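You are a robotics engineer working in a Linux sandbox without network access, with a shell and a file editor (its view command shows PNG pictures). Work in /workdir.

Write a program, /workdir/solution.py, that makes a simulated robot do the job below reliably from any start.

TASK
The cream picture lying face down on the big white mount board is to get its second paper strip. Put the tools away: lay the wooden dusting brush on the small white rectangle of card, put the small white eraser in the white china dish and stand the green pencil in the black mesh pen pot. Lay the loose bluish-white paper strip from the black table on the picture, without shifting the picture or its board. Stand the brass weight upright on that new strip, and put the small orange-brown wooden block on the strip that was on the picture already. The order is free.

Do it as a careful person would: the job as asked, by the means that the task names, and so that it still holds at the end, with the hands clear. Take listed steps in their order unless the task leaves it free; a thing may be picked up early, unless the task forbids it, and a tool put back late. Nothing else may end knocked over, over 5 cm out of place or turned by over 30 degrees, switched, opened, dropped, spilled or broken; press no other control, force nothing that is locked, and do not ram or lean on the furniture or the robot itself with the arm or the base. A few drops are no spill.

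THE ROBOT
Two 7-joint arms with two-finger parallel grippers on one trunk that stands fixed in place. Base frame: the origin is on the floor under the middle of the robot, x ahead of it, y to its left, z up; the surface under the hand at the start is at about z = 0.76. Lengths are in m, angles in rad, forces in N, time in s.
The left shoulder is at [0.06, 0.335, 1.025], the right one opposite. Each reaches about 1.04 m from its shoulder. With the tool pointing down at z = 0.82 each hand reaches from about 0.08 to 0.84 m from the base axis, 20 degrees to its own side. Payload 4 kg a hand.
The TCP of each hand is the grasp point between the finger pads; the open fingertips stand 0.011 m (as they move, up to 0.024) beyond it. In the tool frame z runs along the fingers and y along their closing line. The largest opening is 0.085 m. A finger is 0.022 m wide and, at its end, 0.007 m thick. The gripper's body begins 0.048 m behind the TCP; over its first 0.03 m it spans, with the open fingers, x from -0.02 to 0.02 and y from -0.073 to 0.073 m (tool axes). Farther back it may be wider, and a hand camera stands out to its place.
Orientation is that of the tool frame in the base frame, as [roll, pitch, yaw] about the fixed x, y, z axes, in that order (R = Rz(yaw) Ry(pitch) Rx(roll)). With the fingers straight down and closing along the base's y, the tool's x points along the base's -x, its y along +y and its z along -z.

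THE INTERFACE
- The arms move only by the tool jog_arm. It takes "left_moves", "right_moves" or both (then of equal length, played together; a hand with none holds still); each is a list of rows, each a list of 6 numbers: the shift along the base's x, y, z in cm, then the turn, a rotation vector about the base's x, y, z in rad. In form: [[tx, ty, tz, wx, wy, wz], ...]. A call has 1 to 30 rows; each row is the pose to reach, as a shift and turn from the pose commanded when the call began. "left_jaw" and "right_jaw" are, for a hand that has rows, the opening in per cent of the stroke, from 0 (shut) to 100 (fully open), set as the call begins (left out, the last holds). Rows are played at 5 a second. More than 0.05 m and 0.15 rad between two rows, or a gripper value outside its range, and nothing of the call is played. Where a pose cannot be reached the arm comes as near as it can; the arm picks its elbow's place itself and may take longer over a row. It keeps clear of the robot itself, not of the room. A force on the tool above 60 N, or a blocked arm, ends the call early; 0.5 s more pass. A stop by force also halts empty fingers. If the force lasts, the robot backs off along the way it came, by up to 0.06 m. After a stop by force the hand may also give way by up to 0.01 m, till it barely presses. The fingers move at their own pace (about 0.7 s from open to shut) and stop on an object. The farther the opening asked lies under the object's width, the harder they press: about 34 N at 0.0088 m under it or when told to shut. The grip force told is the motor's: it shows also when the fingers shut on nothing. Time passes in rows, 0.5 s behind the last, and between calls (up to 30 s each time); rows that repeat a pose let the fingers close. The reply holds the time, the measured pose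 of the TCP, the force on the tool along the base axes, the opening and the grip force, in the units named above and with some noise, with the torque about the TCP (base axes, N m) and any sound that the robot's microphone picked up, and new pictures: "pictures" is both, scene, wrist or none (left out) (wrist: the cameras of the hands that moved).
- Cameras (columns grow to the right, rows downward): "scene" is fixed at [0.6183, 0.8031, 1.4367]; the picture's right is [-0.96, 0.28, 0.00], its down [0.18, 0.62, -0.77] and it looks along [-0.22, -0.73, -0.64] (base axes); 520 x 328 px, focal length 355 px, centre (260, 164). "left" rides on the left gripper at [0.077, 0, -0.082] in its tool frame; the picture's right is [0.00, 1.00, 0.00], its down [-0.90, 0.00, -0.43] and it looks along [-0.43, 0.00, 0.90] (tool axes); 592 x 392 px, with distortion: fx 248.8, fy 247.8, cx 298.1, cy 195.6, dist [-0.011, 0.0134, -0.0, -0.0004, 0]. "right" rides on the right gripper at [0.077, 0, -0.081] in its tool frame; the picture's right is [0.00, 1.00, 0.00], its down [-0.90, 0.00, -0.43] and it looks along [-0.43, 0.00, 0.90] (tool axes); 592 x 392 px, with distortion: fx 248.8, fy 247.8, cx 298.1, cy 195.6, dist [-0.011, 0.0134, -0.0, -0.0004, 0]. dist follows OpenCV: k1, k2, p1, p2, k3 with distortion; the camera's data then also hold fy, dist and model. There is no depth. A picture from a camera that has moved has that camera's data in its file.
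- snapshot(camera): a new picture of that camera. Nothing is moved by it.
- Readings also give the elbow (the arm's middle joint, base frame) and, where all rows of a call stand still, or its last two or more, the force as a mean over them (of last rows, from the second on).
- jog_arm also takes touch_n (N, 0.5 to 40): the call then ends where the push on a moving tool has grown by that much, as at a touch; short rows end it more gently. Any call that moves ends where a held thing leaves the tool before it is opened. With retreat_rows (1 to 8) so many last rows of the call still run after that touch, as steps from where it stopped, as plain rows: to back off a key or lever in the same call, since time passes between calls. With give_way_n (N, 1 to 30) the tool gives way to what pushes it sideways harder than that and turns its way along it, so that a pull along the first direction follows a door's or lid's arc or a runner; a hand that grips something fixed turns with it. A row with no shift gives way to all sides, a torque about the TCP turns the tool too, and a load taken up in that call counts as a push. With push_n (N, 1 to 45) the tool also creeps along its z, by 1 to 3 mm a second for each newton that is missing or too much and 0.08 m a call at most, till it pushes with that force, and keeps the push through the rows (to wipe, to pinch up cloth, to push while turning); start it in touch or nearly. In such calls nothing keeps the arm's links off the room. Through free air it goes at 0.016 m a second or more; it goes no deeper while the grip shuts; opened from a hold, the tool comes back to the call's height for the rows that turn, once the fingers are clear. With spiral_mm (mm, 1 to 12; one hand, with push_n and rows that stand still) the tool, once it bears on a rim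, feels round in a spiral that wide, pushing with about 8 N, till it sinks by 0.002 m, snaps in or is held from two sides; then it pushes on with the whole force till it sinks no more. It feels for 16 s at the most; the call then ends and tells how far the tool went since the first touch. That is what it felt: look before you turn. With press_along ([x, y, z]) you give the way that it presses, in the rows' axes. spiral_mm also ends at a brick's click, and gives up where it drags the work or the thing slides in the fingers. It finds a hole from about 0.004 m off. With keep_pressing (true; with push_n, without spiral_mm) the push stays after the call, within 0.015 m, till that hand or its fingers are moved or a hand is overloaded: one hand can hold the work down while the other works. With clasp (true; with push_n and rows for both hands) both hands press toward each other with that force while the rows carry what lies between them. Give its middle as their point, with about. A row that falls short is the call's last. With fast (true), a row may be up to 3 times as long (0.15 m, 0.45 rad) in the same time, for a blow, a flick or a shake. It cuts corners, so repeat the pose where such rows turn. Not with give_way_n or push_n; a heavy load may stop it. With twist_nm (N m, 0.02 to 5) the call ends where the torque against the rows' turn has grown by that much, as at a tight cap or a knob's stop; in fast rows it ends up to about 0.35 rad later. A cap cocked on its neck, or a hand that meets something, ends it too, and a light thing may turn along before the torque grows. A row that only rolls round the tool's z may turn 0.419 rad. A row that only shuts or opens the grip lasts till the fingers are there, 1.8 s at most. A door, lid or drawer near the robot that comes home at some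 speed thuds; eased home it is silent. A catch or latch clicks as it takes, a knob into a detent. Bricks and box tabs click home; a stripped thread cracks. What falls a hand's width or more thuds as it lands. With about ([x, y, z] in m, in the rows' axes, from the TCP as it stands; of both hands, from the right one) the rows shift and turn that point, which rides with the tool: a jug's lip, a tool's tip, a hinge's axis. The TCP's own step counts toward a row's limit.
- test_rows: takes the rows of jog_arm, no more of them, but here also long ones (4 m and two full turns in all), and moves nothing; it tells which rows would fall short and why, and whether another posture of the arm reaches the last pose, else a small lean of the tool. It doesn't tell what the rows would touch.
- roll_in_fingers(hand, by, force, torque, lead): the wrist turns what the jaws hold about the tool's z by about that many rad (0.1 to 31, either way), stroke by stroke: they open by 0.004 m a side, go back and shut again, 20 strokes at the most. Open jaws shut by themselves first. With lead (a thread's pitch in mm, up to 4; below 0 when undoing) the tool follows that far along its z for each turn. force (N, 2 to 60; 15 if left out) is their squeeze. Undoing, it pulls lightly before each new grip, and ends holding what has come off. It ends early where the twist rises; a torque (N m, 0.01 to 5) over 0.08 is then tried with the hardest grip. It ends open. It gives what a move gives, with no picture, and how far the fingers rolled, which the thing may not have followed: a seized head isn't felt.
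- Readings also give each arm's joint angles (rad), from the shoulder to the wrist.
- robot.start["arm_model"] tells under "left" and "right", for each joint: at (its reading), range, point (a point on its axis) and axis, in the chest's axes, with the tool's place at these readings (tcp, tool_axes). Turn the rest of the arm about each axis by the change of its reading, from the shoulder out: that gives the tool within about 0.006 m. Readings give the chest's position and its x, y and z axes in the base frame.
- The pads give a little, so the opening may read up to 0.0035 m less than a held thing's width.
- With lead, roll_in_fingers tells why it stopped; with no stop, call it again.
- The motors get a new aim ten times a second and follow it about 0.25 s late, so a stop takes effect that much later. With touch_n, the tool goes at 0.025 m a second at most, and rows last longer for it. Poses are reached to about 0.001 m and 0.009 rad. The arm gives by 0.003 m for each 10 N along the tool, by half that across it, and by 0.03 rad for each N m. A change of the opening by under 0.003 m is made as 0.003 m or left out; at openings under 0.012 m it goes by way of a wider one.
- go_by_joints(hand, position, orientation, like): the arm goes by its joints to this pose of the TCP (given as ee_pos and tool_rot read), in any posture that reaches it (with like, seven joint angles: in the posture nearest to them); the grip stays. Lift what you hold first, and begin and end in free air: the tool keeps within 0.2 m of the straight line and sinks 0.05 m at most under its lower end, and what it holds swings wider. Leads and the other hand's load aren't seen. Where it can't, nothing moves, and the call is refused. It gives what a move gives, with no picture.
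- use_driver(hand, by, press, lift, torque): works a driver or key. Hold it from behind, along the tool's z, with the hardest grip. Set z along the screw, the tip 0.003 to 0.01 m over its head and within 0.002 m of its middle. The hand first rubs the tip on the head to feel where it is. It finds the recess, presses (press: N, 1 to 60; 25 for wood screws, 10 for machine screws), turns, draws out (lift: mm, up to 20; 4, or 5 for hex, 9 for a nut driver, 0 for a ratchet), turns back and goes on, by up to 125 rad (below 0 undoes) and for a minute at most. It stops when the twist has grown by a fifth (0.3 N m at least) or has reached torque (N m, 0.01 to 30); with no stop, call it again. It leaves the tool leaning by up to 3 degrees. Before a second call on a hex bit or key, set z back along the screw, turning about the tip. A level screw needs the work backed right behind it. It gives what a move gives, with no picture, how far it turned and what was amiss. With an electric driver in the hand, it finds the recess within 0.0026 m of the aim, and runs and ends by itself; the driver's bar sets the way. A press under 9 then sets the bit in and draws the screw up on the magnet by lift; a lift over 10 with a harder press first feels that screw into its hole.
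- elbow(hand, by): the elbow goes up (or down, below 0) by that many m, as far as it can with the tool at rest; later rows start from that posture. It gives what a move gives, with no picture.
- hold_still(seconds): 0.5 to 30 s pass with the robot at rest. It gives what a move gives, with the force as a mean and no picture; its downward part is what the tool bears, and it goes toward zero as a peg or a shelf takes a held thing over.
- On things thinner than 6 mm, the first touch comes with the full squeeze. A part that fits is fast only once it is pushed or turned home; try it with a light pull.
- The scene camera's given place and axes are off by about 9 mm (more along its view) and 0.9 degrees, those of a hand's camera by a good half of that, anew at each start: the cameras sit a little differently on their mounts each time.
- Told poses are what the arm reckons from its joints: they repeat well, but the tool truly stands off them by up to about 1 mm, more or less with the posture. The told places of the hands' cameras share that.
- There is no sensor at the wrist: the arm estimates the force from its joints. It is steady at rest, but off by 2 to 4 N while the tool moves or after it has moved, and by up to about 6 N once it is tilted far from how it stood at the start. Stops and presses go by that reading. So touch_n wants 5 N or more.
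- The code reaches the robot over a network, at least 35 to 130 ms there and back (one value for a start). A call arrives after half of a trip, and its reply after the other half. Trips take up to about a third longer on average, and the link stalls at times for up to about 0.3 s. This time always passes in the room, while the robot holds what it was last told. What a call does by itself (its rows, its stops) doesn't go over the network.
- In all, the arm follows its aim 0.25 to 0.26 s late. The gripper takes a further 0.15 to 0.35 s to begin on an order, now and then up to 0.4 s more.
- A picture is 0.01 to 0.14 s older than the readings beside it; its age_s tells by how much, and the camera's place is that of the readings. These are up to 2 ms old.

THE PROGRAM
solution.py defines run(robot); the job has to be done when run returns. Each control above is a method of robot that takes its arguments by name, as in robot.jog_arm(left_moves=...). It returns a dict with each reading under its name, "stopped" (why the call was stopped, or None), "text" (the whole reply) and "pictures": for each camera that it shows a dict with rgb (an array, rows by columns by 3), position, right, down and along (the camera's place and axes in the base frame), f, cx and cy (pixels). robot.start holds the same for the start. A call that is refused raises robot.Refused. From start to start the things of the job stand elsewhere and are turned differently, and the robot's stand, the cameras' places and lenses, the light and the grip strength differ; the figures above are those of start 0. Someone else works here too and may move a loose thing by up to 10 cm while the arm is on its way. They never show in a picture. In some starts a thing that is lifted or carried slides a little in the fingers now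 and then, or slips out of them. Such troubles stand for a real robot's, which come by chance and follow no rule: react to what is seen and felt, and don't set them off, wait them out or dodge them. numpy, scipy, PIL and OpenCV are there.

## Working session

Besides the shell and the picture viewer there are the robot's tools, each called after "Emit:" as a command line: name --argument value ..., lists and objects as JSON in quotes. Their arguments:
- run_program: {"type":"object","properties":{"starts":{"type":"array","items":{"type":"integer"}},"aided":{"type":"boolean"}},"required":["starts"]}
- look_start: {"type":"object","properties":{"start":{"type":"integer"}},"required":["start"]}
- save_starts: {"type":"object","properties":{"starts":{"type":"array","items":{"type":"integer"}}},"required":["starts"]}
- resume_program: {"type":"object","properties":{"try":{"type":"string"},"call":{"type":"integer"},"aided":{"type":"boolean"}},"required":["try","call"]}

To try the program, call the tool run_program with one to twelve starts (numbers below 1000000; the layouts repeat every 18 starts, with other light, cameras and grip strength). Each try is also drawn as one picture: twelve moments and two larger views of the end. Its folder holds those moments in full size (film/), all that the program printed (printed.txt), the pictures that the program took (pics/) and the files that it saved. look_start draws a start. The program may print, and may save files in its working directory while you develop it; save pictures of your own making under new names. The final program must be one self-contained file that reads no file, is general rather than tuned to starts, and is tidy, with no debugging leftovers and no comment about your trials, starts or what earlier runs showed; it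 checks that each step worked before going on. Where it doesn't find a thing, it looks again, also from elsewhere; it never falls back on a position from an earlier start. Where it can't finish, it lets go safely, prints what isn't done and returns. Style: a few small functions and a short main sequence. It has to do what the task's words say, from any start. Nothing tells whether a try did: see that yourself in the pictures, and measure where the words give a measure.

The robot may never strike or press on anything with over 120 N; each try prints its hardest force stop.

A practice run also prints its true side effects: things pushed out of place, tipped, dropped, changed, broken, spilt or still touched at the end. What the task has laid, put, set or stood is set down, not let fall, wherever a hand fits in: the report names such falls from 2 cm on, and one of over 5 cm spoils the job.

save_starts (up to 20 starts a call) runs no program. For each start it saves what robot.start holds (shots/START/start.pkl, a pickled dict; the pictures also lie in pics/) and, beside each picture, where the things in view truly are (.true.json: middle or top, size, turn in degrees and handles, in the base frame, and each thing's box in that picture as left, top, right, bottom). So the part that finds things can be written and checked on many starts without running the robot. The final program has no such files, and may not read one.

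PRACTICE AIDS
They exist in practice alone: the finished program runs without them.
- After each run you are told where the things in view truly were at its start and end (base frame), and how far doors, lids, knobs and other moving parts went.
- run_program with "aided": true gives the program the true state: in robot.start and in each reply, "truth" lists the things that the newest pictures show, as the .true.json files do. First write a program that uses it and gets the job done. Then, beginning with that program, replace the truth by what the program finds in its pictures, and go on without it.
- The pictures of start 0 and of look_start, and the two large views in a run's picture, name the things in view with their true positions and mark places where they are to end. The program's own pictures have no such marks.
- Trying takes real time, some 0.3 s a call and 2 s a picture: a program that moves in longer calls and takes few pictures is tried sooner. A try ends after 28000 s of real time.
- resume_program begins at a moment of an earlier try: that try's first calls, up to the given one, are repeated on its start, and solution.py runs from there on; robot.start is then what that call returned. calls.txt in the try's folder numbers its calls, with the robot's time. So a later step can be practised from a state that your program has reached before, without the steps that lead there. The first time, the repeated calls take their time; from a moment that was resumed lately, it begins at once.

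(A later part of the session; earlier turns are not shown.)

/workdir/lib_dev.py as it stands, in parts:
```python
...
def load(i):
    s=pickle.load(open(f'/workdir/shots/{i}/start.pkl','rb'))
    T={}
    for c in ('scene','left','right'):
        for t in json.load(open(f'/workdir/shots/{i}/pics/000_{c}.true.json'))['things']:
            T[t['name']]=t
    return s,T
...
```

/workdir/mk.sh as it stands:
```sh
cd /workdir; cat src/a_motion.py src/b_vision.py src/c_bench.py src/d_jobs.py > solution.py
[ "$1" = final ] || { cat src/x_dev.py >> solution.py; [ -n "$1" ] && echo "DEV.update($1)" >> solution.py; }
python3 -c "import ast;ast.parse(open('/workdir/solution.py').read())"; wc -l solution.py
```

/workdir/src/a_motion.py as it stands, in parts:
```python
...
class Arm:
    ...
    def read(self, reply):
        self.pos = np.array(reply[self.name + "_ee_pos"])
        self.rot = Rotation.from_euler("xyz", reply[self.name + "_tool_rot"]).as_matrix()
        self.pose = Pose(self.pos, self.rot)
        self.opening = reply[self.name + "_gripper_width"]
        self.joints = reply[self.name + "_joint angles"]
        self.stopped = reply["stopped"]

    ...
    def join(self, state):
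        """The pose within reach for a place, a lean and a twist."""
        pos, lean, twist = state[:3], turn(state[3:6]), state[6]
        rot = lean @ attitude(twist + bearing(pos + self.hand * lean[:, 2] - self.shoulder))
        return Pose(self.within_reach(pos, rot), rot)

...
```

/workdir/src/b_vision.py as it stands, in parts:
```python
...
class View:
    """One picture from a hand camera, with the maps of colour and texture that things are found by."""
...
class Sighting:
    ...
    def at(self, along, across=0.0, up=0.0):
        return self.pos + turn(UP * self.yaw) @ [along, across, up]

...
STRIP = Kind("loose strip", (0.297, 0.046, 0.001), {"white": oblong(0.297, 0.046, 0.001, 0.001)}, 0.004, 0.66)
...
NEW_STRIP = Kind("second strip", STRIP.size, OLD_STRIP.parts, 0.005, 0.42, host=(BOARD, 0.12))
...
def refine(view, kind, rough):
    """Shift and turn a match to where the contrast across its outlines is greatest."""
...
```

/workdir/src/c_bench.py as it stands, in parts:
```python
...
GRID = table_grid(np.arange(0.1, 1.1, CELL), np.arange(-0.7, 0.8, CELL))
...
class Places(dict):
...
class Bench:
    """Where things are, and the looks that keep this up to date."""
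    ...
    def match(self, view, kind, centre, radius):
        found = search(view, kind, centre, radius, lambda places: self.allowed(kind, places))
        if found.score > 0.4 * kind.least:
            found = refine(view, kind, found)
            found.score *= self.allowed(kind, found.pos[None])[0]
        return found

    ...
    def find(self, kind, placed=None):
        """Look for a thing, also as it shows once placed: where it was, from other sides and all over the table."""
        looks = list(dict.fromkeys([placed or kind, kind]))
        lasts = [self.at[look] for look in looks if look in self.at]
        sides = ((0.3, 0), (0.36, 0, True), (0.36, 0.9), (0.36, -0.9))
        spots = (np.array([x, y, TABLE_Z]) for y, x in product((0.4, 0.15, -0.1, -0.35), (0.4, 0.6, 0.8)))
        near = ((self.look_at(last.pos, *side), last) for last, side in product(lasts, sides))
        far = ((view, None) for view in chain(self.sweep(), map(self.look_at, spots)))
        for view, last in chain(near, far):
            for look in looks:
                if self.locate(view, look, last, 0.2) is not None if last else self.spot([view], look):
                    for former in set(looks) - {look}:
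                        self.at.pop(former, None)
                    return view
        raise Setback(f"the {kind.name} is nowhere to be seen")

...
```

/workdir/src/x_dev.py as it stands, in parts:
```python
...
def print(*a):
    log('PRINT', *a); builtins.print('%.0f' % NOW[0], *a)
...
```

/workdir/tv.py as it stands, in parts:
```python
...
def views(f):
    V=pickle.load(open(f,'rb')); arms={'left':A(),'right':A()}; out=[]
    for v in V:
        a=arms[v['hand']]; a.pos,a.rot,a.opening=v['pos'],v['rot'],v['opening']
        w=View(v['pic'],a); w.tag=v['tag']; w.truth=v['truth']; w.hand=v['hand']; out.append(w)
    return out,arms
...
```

```bash
cd /workdir; cat src/b_vision.py
```

```text
# ---------------------------------------------------------------- seeing

def table_grid(xs, ys):
    return np.stack(np.meshgrid(xs, ys, [TABLE_Z], indexing="ij"), -1)[:, :, 0]


def ramp(x, low, high):
    return np.clip((x - low) / (high - low), 0, 1)


def blur(image, sigma):
    return cv2.GaussianBlur(image, (0, 0), max(sigma, 0.3))


class View:
    """One picture from a hand camera, with the maps of colour and texture that things are found by."""

    def __init__(self, picture, arm):
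        self.picture, self.arm = picture, arm
        self.told_axes = np.array([picture["right"], picture["down"], picture["along"]])
        rgb = picture["rgb"].astype(np.float32)
        self.clear = np.ones(rgb.shape[:2], np.uint8)
        for points in [lattice(box) for box in hand_boxes(arm.opening)[:7]] + arm.load:
            outline = self.project(arm.pos + points @ arm.rot.T, np.zeros(6))
            cv2.fillConvexPoly(self.clear, cv2.convexHull(outline.clip(-3e3, 3e3).astype(np.int32)), 0)
        self.clear = cv2.erode(self.clear, np.ones((21, 21), np.uint8)).astype(np.float32)
        soft = blur(rgb, 1.5)
        neutral = (np.ptp(soft, axis=2) < 0.25 * soft.max(2)) & (soft.max(2) < 250) & (self.clear > 0)
        cast = np.median(soft[neutral] / (soft[neutral].mean(1, keepdims=True) + 0.1), axis=0)
        self.rgb = blur(rgb / cast, 0.6)
        self.hue, self.sat, self.value = cv2.split(cv2.cvtColor(self.rgb, cv2.COLOR_RGB2HSV))
        self.grey = self.rgb[..., 1]
        self.pixel = (self.eye[2] - TABLE_Z) / picture["f"]
        self.maps = {}

    @property
    def eye(self):
        return self.pose(self.arm.mount)[0]

    def pose(self, mount):
        """The camera's place and axes, corrected by the mount's shift and turn (in camera axes)."""
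        return self.picture["position"] + mount[:3] @ self.told_axes, turn(mount[3:]) @ self.told_axes

    def project(self, points, mount=None):
        eye, axes = self.pose(self.arm.mount if mount is None else mount)
        local = (points - eye) @ axes.T
        flat = local[..., :2] / np.maximum(local[..., 2:], 0.005)
        radius = np.minimum((flat ** 2).sum(-1, keepdims=True), 3)
        lens = self.picture
        k1, k2 = lens.get("dist", (0, 0))[:2]
        focal = [lens["f"], lens.get("fy", lens["f"])]
        return flat * (1 + k1 * radius + k2 * radius ** 2) * focal + [lens["cx"], lens["cy"]]

    def sample(self, image, points, mount=None):
        """Values of an image at points of the room; 0 outside the picture."""
        pixels = self.project(points, mount)
        return ndimage.map_coordinates(image, [pixels[..., 1], pixels[..., 0]], order=1)

    def surroundings(self, size):
        window = min(int(size / self.pixel) | 1, 151)
        return cv2.medianBlur(self.grey.clip(0, 255).astype(np.uint8), max(window, 3)).astype(np.float32)

    def tint(self, low, high, soft, dull, vivid):
        hue = ramp(self.hue, low - soft, low) * ramp(self.hue, high + soft, high)
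        return hue * ramp(self.sat, dull, vivid) * ramp(self.value, 55, 85)

    def map(self, name):
        if name not in self.maps:
            self.maps[name] = MAPS[name](self).astype(np.float32)
        return self.maps[name]


def relief_map(view, operation, size, grain):
    """How much paler (top hat) or darker (black hat) colourless features under that size are than their ground."""
    window = cv2.getStructuringElement(cv2.MORPH_ELLIPSE, (int(np.clip(size / view.pixel, 3, 81)) | 1,) * 2)
    relief = cv2.morphologyEx(np.log(blur(view.grey, grain / view.pixel) + 20), operation, window)
    return relief * (view.grey > 65) * ramp(view.sat, 0.42, 0.32)


def wire_map(view):
    """Fine lines within dark ground."""
    ground = view.surroundings(0.012)
    lines = blur(np.abs(blur(view.grey, 0.0006 / view.pixel) - ground) / (ground + 10), 0.001 / view.pixel)
    dark = cv2.erode(ramp(view.value, 150, 110), np.ones((5, 5), np.uint8)) * ramp(view.sat, 0.45, 0.3)
    return ramp(lines, 0.02, 0.08) * dark


def detail_map(view):
    """Sharp edges and print, as against smooth shading."""
    fine, coarse = (blur(np.log(view.grey + 20), grain / view.pixel) for grain in (0.0006, 0.002))
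    return ramp(blur(np.abs(fine - coarse), 0.003 / view.pixel), 0.018, 0.038)


def bluish_map(view):
    """Paper that is bluer than the other paper in the picture; glare has no colour to go by."""
    _, green, blue = cv2.split(blur(view.rgb, 1.0))
    paper = view.map("white") > 0.9
    blueness = (blue - green) / (green + 10)
    plain = np.percentile(blueness[paper], 35) if paper.any() else 0
    glare = ramp(blur(view.picture["rgb"][..., 1].astype(np.float32), 1.0), 251, 254)
    return ramp(blueness - plain, 0.005, 0.04) * view.map("white") * (1 - glare)


MAPS = {
    "bright": lambda v: ramp(v.grey, 90, 145),
    "white": lambda v: v.map("bright") * ramp(v.sat, 0.3, 0.2),
    "beige": lambda v: v.tint(26, 44, 8, 0.08, 0.2),
    "wood": lambda v: v.tint(28, 42, 6, 0.2, 0.36),
    "orange": lambda v: v.tint(20, 31, 3.5, 0.32, 0.48),
    "brass": lambda v: v.tint(38, 56, 5, 0.32, 0.48),
    "green": lambda v: ramp((v.grey - v.rgb[..., 0]) / (v.grey + 20), 0.04, 0.17) * ramp(v.hue, 195, 175),
    "sleeve": lambda v: ramp(relief_map(v, cv2.MORPH_TOPHAT, 0.03, 0.0007), 0.06, 0.18),
    "print": lambda v: ramp(blur(relief_map(v, cv2.MORPH_BLACKHAT, 0.012, 0.0004), 0.0015 / v.pixel), 0.03, 0.12),
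    "wire": wire_map,
    "detail": detail_map,
    "bluish": bluish_map,
}


def edge(polygon, low, high, count=10):
    """Points round an anticlockwise outline, as rows of x, y, outward normal, foot and top height."""
    rows = []
    for a, b in zip(np.array(polygon), np.roll(polygon, -1, axis=0)):
        normal = np.array([b[1] - a[1], a[0] - b[0]]) / np.linalg.norm(b - a)
        rows += [[*(a + (b - a) * (i + 0.5) / count), *normal, low, high] for i in range(count)]
    return np.array(rows)


def oblong(length, width, low, high, shift=0.0, count=10):
    return edge(np.array([(-1, -1), (1, -1), (1, 1), (-1, 1)]) * [length / 2, width / 2] + [shift, 0], low, high, count)


def ring(radius, low, high, sense=1):
    angles = sense * np.linspace(0, 2 * np.pi, 60, endpoint=False)
    return edge(radius * np.c_[np.cos(angles), np.sin(angles)], low, high, 1)


def mirrored(side, low, high):
    return edge([(x, -y) for x, y in side] + side[::-1], low, high, 4)


def leaning(width, foot, top):
    """The two sides of a rod that rises between two points, each given as its way along and its height."""
    return np.array([[x, side * width / 2, 0, side, z, z] for side in (1, -1) for x, z in np.linspace(foot, top, 8)])


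@dataclass(eq=False)
class Kind:
    """What a thing looks like: its size, its outlines under the names of the maps they stand out on, the width
    of their edges, the least score of a true match, the turn after which it looks the same (0 if it is round),
    and what it lies on or in, with how far outside of that its middle may be."""
    name: str
    size: tuple
    parts: dict
    grain: float
    least: float
    period: float = np.pi
    host: tuple = ()

    @property
    def radius(self):
        return np.hypot(*self.size[:2]) / 2 if self.period else self.size[0] / 2

    def outside(self, place, points):
        """How far points lie outside the thing's footprint."""
        flat = np.abs(place.offset(points)[..., :2])
        if not self.period:
            return np.linalg.norm(flat, axis=-1) - self.radius
        return (flat - np.divide(self.size[:2], 2)).max(-1)


@dataclass
class Sighting:
    pos: np.ndarray
    yaw: float
    score: float = 1.0
    seen: float = 1.0

    def at(self, along, across=0.0, up=0.0):
        return self.pos + turn(UP * self.yaw) @ [along, across, up]

    def offset(self, points):
        return (points - self.pos) @ turn(UP * self.yaw)


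BRUSH_WOOD = [(-0.088, 0.005), (-0.077, 0.011), (-0.055, 0.0107), (-0.027, 0.0085), (0.001, 0.0115),
              (0.018, 0.026), (0.0275, 0.027)]
BRUSH_HAIR = [(0.052, 0.0275), (0.0875, 0.0295)]
BOARD = Kind("board", (0.365, 0.234, 0.002), {"bright": oblong(0.365, 0.234, 0.001, 0.001, count=25)}, 0.008, 0.52)
CARD = Kind("card", (0.17, 0.08, 0.001), {"bright": oblong(0.17, 0.08, 0.001, 0.001)}, 0.004, 0.66)
STRIP = Kind("loose strip", (0.297, 0.046, 0.001), {"white": oblong(0.297, 0.046, 0.001, 0.001)}, 0.004, 0.66)
OLD_STRIP = Kind("first strip", STRIP.size, {"bluish": STRIP.parts["white"]}, 0.005, 0.42, host=(BOARD, -0.02))
NEW_STRIP = Kind("second strip", STRIP.size, OLD_STRIP.parts, 0.005, 0.42, host=(BOARD, 0.12))
DISH = Kind("dish", (0.124, 0.124, 0.041), {"bright": ring(0.061, 0.039, 0.039)}, 0.004, 0.5, 0)
POT = Kind("pen pot", (0.08, 0.08, 0.098),
           {"wire": np.r_[ring(0.0425, 0.097, 0.097), ring(0.0345, 0.003, 0.003, -1)]}, 0.0035, 0.25, 0)
WEIGHT = Kind("weight", (0.05, 0.05, 0.044), {"brass": ring(0.0245, 0.017, 0.017)}, 0.003, 0.45, 0)
BLOCK = Kind("block", (0.075, 0.02, 0.014), {"orange": oblong(0.075, 0.02, 0.002, 0.014)}, 0.003, 0.5)
PENCIL = Kind("pencil", (0.17, 0.008, 0.008), {"green": oblong(0.149, 0.0075, 0.004, 0.004, -0.0105),
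              "beige": oblong(0.014, 0.006, 0.004, 0.004, 0.071, 2)}, 0.0025, 0.4, 2 * np.pi)
ERASER = Kind("eraser", (0.043, 0.017, 0.013), {"print": oblong(0.048, 0.024, 0.004, 0.008),
              "sleeve": oblong(0.038, 0.018, 0.013, 0.013)}, 0.0025, 0.3)
DISHED_ERASER = Kind("eraser in the dish", ERASER.size, {"detail": oblong(0.05, 0.028, 0.012, 0.012)},
                     0.005, 0.3, host=(DISH, -0.03))
POTTED_PENCIL = Kind("pencil in the pot", (0.12, 0.12, 0.155),
                     {"green": leaning(0.0105, (-0.025, 0.015), (0.049, 0.125))}, 0.0025, 0.5, 2 * np.pi, (POT, 0))
BRUSH = Kind("brush", (0.175, 0.058, 0.01),
             {"wood": np.r_[mirrored(BRUSH_WOOD, 0.003, 0.009), mirrored(BRUSH_HAIR, 0.003, 0.008)]},
             0.003, 0.5, 2 * np.pi)


def outline_at(outline, pos, yaw, eye=None):
    """Points and outward normals of an outline in the room, as it shows from the eye."""
    spin = turn(UP * yaw)[:, :2].T
    points, normals = outline[:, :2] @ spin + pos, outline[:, 2:4] @ spin
    low, high = outline[:, 4:].T
    near_side = 0.5 if eye is None else ramp(((eye - points) * normals).sum(1), -0.005, 0.005)
    points[:, 2] += high + (low - high) * near_side
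    return points, normals


def search(view, kind, centre, radius, allowed):
    """The best rough match of a thing's outlines on a grid over the table."""
    cell = kind.grain
    half = int(kind.radius / cell) + 4
    count = int(radius / cell) + half
    steps = np.arange(-count, count + 1) * cell
    grid = table_grid(centre[0] + steps, centre[1] + steps)
    layers = []
    for name, outline in kind.parts.items():
        image = blur(view.map(name), 0.6 * cell / view.pixel) * view.clear
        heights = outline[:, 4:].mean(1)
        layers += [(view.sample(image, grid + UP * z) / len(outline), outline[heights == z]) for z in set(heights)]
    places = grid[half:-half, half:-half]
    barred = 9.0 * ~allowed(places)
    best = Sighting(places[0, 0], 0.0, -1.0)
    for yaw in np.linspace(0, kind.period, int(kind.period * half / 2) + 1, endpoint=False):
        score = -barred
        for layer, outline in layers:
            points, normals = outline_at(outline, 0, yaw)
            kernel = np.zeros((2 * half + 1,) * 2, np.float32)
            for sign in (1, -1):
                np.add.at(kernel, tuple(np.rint(points / cell - sign * normals).astype(int).T[:2] + half), sign)
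            score = score + cv2.matchTemplate(layer, kernel, cv2.TM_CCORR) / len(kind.parts)
        top = np.unravel_index(score.argmax(), score.shape)
        if score[top] > best.score:
            best = Sighting(places[top], yaw, score[top])
    return best


def refine(view, kind, rough):
    """Shift and turn a match to where the contrast across its outlines is greatest."""
    images = [blur(view.map(name), 0.6 * kind.grain / view.pixel) for name in kind.parts]

    def placed(x):
        x = x * kind.grain
        return Sighting(rough.at(x[0], x[1]), rough.yaw + x[2] / kind.radius * (kind.period > 0))

    def contrast(image, outline, sighting):
        points, normals = outline_at(outline, sighting.pos, sighting.yaw, view.eye)
        pairs = np.array([points - normals * kind.grain, points + normals * kind.grain])
        (inner, outer), seen = view.sample(image, pairs), view.sample(view.clear, pairs).min(0)
        return np.mean((inner - outer) * seen), seen.mean()

    def rating(x):
        return np.mean([contrast(*part, placed(x)) for part in zip(images, kind.parts.values())], axis=0)

    fit = minimize(lambda x: 2e-4 * (x @ x) - rating(x)[0], np.zeros(3), method="Nelder-Mead",
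                   options={"initial_simplex": np.r_[np.zeros((1, 3)), np.eye(3)], "xatol": 0.03, "fatol": 1e-3})
    best = placed(fit.x)
    best.score, best.seen = rating(fit.x)
    return best


def calibrate(views, board):
    """Correct the hand cameras' mounts so that all views agree on the board; gives its true place."""
    arms = list(dict.fromkeys(view.arm for view in views))
    fields = []
    for view in views:
        paper = ndimage.binary_fill_holes(view.grey > 120)
        fields.append(ndimage.distance_transform_edt(~paper) - ndimage.distance_transform_edt(paper))
    fields = [blur(field - 0.5 * np.sign(field), 1.0) for field in fields]

    def misfit(x, used):
        points = outline_at(BOARD.parts["bright"], board.pos + [x[0], x[1], 0], board.yaw + x[2])[0]
        mounts = dict(zip(arms, x[4:].reshape(-1, 6)))
        gaps = [view.sample(field, points[use], mounts[view.arm]) - x[3]
                for view, field, use in zip(views, fields, used)]
        return np.concatenate(gaps + [x[4:] / np.tile([0.01] * 3 + [0.02] * 3, len(arms))])

    x = np.r_[np.zeros(4), np.concatenate([arm.mount for arm in arms])]
    for tolerance in (4.0, 0.5):
        points = outline_at(BOARD.parts["bright"], board.pos + [x[0], x[1], 0], board.yaw + x[2])[0]
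        inset = [cv2.erode(view.clear, np.ones((15, 15), np.uint8), borderValue=0) for view in views]
        used = [view.sample(clear, points) > 0.99 for view, clear in zip(views, inset)]
        x = least_squares(misfit, x, args=(used,), loss="cauchy", f_scale=tolerance, x_scale="jac").x
        for arm, mount in zip(arms, x[4:].reshape(-1, 6)):
            arm.mount = mount
    return Sighting(board.pos + [x[0], x[1], 0], board.yaw + x[2])


def true_to_fingers(view, near=0.12, far=0.38):
    """Where paper shows between the fingertips, centre the camera's mount on that gap without moving far things."""
    arm = view.arm
    across = np.linspace(-1, 1, 201) * (arm.opening / 2 + 0.008)
    line = np.outer(across, [0, 1, 0]) + [0.004, 0, finger_reach(arm.opening) - 0.006]
    grey = view.sample(view.grey, arm.pose.place(line))
    stretches, _ = ndimage.label(grey > 0.6 * grey[100])
    gap = across[stretches == stretches[100]]
    if grey[100] > 120 and abs(np.ptp(gap) - 0.945 * arm.opening) < 0.0025:
        arm.mount = arm.mount + gap.mean() / (near - far) * np.array([far, 0, 0, 0, 1, 0])
```

```bash
cd /workdir; grep -h "locate second strip\|locate loose strip" runs/034_*/log.txt | grep -v None | awk '{print $4,$5,$7,$9,$(NF-1),$NF}' | sort | awk '$1=="second"' | head; echo; grep -h "locate second strip" runs/02[3-7]_*/log.txt | grep -v None | awk '{print $9, $7, $(NF-1),$NF}' | sort -n | awk 'NR<=25 || NR%20==0'; ls *.py
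```

```text
second strip 0.1269 0.42 -2.6 123.1

0.21 0.0043 0.1 2.3
0.22 0.0028 -0.1 1.7
0.24 0.0042 2.3 -1.1
0.25 0.0025 0.5 0.5
0.28 0.0018 0.5 -1.4
0.30 0.0027 -0.0 3.4
0.31 0.0042 -2.6 -0.3
0.33 0.0017 0.0 -0.4
0.34 0.0034 1.4 -0.0
0.35 0.0012 -0.4 -1.9
0.35 0.0026 -0.1 1.3
0.36 0.0010 0.2 0.9
0.36 0.0013 -1.8 0.4
0.36 0.0072 2.9 2.5
0.37 0.0036 -1.1 -1.5
0.37 0.0071 3.3 -1.2
0.38 0.0008 -1.1 0.5
0.38 0.0019 -0.4 0.2
0.38 0.0023 1.6 2.3
0.38 0.0051 1.1 2.7
0.39 0.0015 -0.6 1.2
0.41 0.0005 0.3 -1.2
0.41 0.0019 -0.9 0.8
0.41 0.0031 -3.3 28.3
0.41 0.0035 1.3 1.6
0.57 0.0043 0.0 1.2
0.63 0.0028 -0.5 0.6
0.67 0.0004 -0.5 0.3
0.68 0.0065 0.1 0.9
0.70 0.0029 0.4 0.9
0.75 0.0026 0.4 -1.7
base_exp.py
exp_strip.py
exp_strip2.py
exp_strip3.py
exp_strip4.py
exp_strip5.py
exp_strip6.py
lib_dev.py
mkby.py
mke.py
mont.py
prof.py
solution.py
stats.py
t1.py
tb.py
tbo.py
tc.py
td.py
td2.py
td3.py
te.py
te2.py
ter.py
ter2.py
ter3.py
ter4.py
ter5.py
tik.py
tm.py
tp.py
tpn.py
tpn2.py
tq.py
tq2.py
ts.py
tsum.py
tv.py
tx.py
tx2.py
vv.py
```

```bash
cd /workdir; cat lib_dev.py | head -60; cat tq2.py | head -40
```

```text
import pickle, json, numpy as np, cv2
def load(i):
    s=pickle.load(open(f'/workdir/shots/{i}/start.pkl','rb'))
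    T={}
    for c in ('scene','left','right'):
        for t in json.load(open(f'/workdir/shots/{i}/pics/000_{c}.true.json'))['things']:
            T[t['name']]=t
    return s,T
def save(n,rgb): cv2.imwrite('/workdir/v/'+n, cv2.cvtColor(np.ascontiguousarray(rgb),cv2.COLOR_RGB2BGR))
def up(a,k): return cv2.resize(a,None,fx=k,fy=k,interpolation=cv2.INTER_CUBIC)
def project(p,P):
    P=np.asarray(P,float); d=P-np.array(p['position'])
    z=d@np.array(p['along']); x=d@np.array(p['right'])/z; y=d@np.array(p['down'])/z
    if 'dist' in p:
        k1,k2,p1,p2,k3=p['dist']; r=x*x+y*y; g=1+k1*r+k2*r*r+k3*r**3
        x,y=x*g+2*p1*x*y+p2*(r+2*x*x), y*g+p1*(r+2*y*y)+2*p2*x*y
    u=p['f']*x+p['cx']; v=p.get('fy',p['f'])*y+p['cy']
    return np.where(z>0.01,u,-1e4),np.where(z>0.01,v,-1e4)
def ortho(p,z=0.76,x0=0.0,x1=1.05,y0=-0.65,y1=0.8,res=0.001):
    X,Y=np.meshgrid(np.arange(x0,x1,res),np.arange(y0,y1,res),indexing='ij')
    u,v=project(p,np.stack([X,Y,0*X+z],-1))
    return cv2.remap(p['rgb'],u.astype('f4'),v.astype('f4'),cv2.INTER_CUBIC)
def grid(im,x0=0,y0=-0.65,res=0.001,step=0.1):
    im=im.copy()
    for x in np.arange(np.ceil(x0/step)*step,x0+im.shape[0]*res,step):
        r=int(round((x-x0)/res)); im[r:r+1,::4]=(0,255,255); cv2.putText(im,'%.2f'%x,(2,r-2),0,0.45,(255,255,0),1)
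    for y in np.arange(np.ceil(y0/step)*step,y0+im.shape[1]*res,step):
        c=int(round((y-y0)/res)); im[::4,c:c+1]=(0,255,255); cv2.putText(im,'%.2f'%y,(c+2,12),0,0.45,(255,255,0),1)
    return im
from tp import *
for i in range(18):
    b=bench_of(i); s=b.at[STRIP]; B=b.at[BOARD]
    way=np.sign(s.offset(B.pos)[0])
    print(i,np.round(s.pos[:2],3),round(np.degrees(s.yaw)),np.round(B.pos[:2],3),'end gap %.3f'%BOARD.outside(B,s.at(way*0.1485)), 'trail clear %.3f'%b.clearance(np.array([s.at(-way*(0.1485+d)) for d in np.arange(0,0.06,0.01)])).min())
```

```bash
cd /workdir; cat tv.py | head -30; cat > tstrip.py <<'E'
import pickle,sys,glob,numpy as np,types
G={}
exec(''.join(open('src/'+f).read() for f in ('a_motion.py','b_vision.py','c_bench.py','d_jobs.py')),G); globals().update(G)
KINDS={k.name:k for k in G.values() if isinstance(k,Kind)}
def mk(d):
    arm=types.SimpleNamespace(pos=d['pos'],rot=d['rot'],opening=d['opening'],load=d['load'],mount=d['mount'])
    b=Bench.__new__(Bench); b.at=Places({KINDS[n]:Sighting(*p) for n,p in d['at'].items() if n in KINDS}); b.clutter=np.ones(GRID.shape[:2])
    return b,View(d['pic'],arm)
if __name__=='__main__':
  for f in sys.argv[1:]:
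    V=pickle.load(open(f+'/views.pkl','rb')); out=[]
    for d in V:
        if 'second strip' not in d['at'] or d['load']: continue
        if np.linalg.norm(d['pos'][:2]-d['at']['second strip'][0][:2])>0.1 or d['pos'][2]<0.9: continue
        b,v=mk(d); k=b.at[NEW_STRIP]
        out.append('%.2f/%.2f'%(refine(v,STRIP,k).score,b.match(v,STRIP,k.pos,0.2).score))
    print(f,*out[:4])
E
python3 tstrip.py runs/02[5-7]_start*
```

```text
import sys,time,types,pickle,numpy as np,cv2
from lib_dev import save,up
M=types.ModuleType('M'); sys.modules['M']=M
exec(open('src/a_motion.py').read()+open('src/b_vision.py').read(),M.__dict__)
from M import *
class A:
    def __init__(s): s.mount=np.zeros(6); s.load=[]
NAMES={BOARD:'white mount board',CARD:'mount board offcut',STRIP:'paper strip',OLD_STRIP:"picture's paper strip",DISH:'white china dish',POT:'pen pot',WEIGHT:'brass paper weight',BLOCK:'pine offcut',PENCIL:'green pencil',ERASER:'eraser',BRUSH:'flat dusting brush'}
def views(f):
    V=pickle.load(open(f,'rb')); arms={'left':A(),'right':A()}; out=[]
    for v in V:
        a=arms[v['hand']]; a.pos,a.rot,a.opening=v['pos'],v['rot'],v['opening']
        w=View(v['pic'],a); w.tag=v['tag']; w.truth=v['truth']; w.hand=v['hand']; out.append(w)
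    return out,arms
def true(T,k):
    t=T[NAMES[k]]
    if 'own_corners' in t: c=np.array(t['own_corners']); return np.array(t['centre']),bearing(c[1]-c[0])
    return np.array(t['centre']),np.radians(t['yaw'])+(np.pi/2 if k is CARD else 0)
def err(s,T,k):
    p,y=true(T,k); d=(s.pos-p)*1000
    return '(%.1f,%.1f,%.1f)'%(d@heading(y),d@heading(y+np.pi/2),np.degrees(wrap(s.yaw-y,k.period)) if k.period else 0)
if __name__=='__main__':
  for f in sys.argv[1:]:
    V,arms=views(f); t=time.time()
    S=[v for v in V if v.tag.startswith(('s')) ]
    b=calibrate(S); T=V[-1].truth
    print(f,'board',err(b,T,BOARD),'%.1fs'%(time.time()-t),{h:np.round(a.mount*1000,1).tolist() for h,a in arms.items()})
    for k in NAMES:
        t=time.time(); r=[]
        for v in S:
runs/025_start36 0.00/0.40 -0.00/0.40 0.07/0.49 -0.00/0.40
runs/025_start37 0.00/0.43 -0.00/0.45 0.06/0.50 0.07/0.47
runs/025_start38 0.00/0.45 -0.01/0.44 0.06/0.47 0.07/0.49
runs/025_start39 0.00/0.41 -0.00/0.23 0.08/0.48 0.08/0.43
runs/025_start42 0.00/0.44 0.00/0.50 -0.00/0.44 0.07/0.51
runs/025_start49 0.00/0.40 -0.00/0.40 -0.01/0.48 -0.01/0.41
runs/026_start39 0.00/0.43 -0.00/0.22 -0.00/0.49 -0.00/0.44
runs/026_start40 0.00/0.42 -0.00/0.42 -0.00/0.50 -0.00/0.41
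runs/026_start41 0.00/0.46 -0.00/0.44 0.01/0.50 0.24/0.46
runs/026_start43 0.00/0.43 0.00/0.44 0.21/0.41 0.00/0.47
runs/026_start45 0.00/0.42 -0.00/0.42 0.07/0.49 -0.00/0.41
runs/026_start46
runs/027_start46 0.00/0.45 0.26/0.47 0.06/0.48 0.07/0.48
runs/027_start48 0.00/0.43 -0.00/0.41 -0.00/0.49 -0.00/0.42
runs/027_start51 0.00/0.44 0.00/0.43 -0.01/0.43 0.28/0.48
runs/027_start52 0.00/0.44 -0.00/0.42 -0.00/0.50 -0.00/0.44
runs/027_start54 -0.00/0.44 0.00/0.49 -0.00/0.47 0.00/0.45
runs/027_start55 0.00/0.44 -0.00/0.44 0.29/0.49 0.11/0.45
runs/027_start56 0.00/0.49 0.08/0.48 0.06/0.49 0.06/0.51
runs/027_start57 0.00/0.47 0.00/0.43 0.29/0.49 -0.00/0.45
runs/027_start58 0.00/0.42 0.00/0.42 -0.00/0.42 -0.00/0.50
runs/027_start59 0.00/0.47 -0.00/0.44 -0.00/0.47 -0.00/0.45
```

```bash
cd /workdir; python3 - <<'E'
s=open('src/c_bench.py').read()
old='''            for look in looks:
                if self.locate'''
new='''            for look in sorted(looks, key=lambda look: -look.least):
                if self.locate'''
assert old in s
s=s.replace(old,new)
old='''        """Look for a thing, also as it shows once placed: where it was, from other sides and all over the table."""'''
new='''        """Look for a thing, also as it shows once placed: where it was, from other sides and all over the table.

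        The more exacting of its looks is tried first, as the other may fit a part of it."""'''
assert old in s
s=s.replace(old,new)
open('src/c_bench.py','w').write(s)
E
bash mk.sh "jobs=[0,1,3]"
```

```text
1140 solution.py
```

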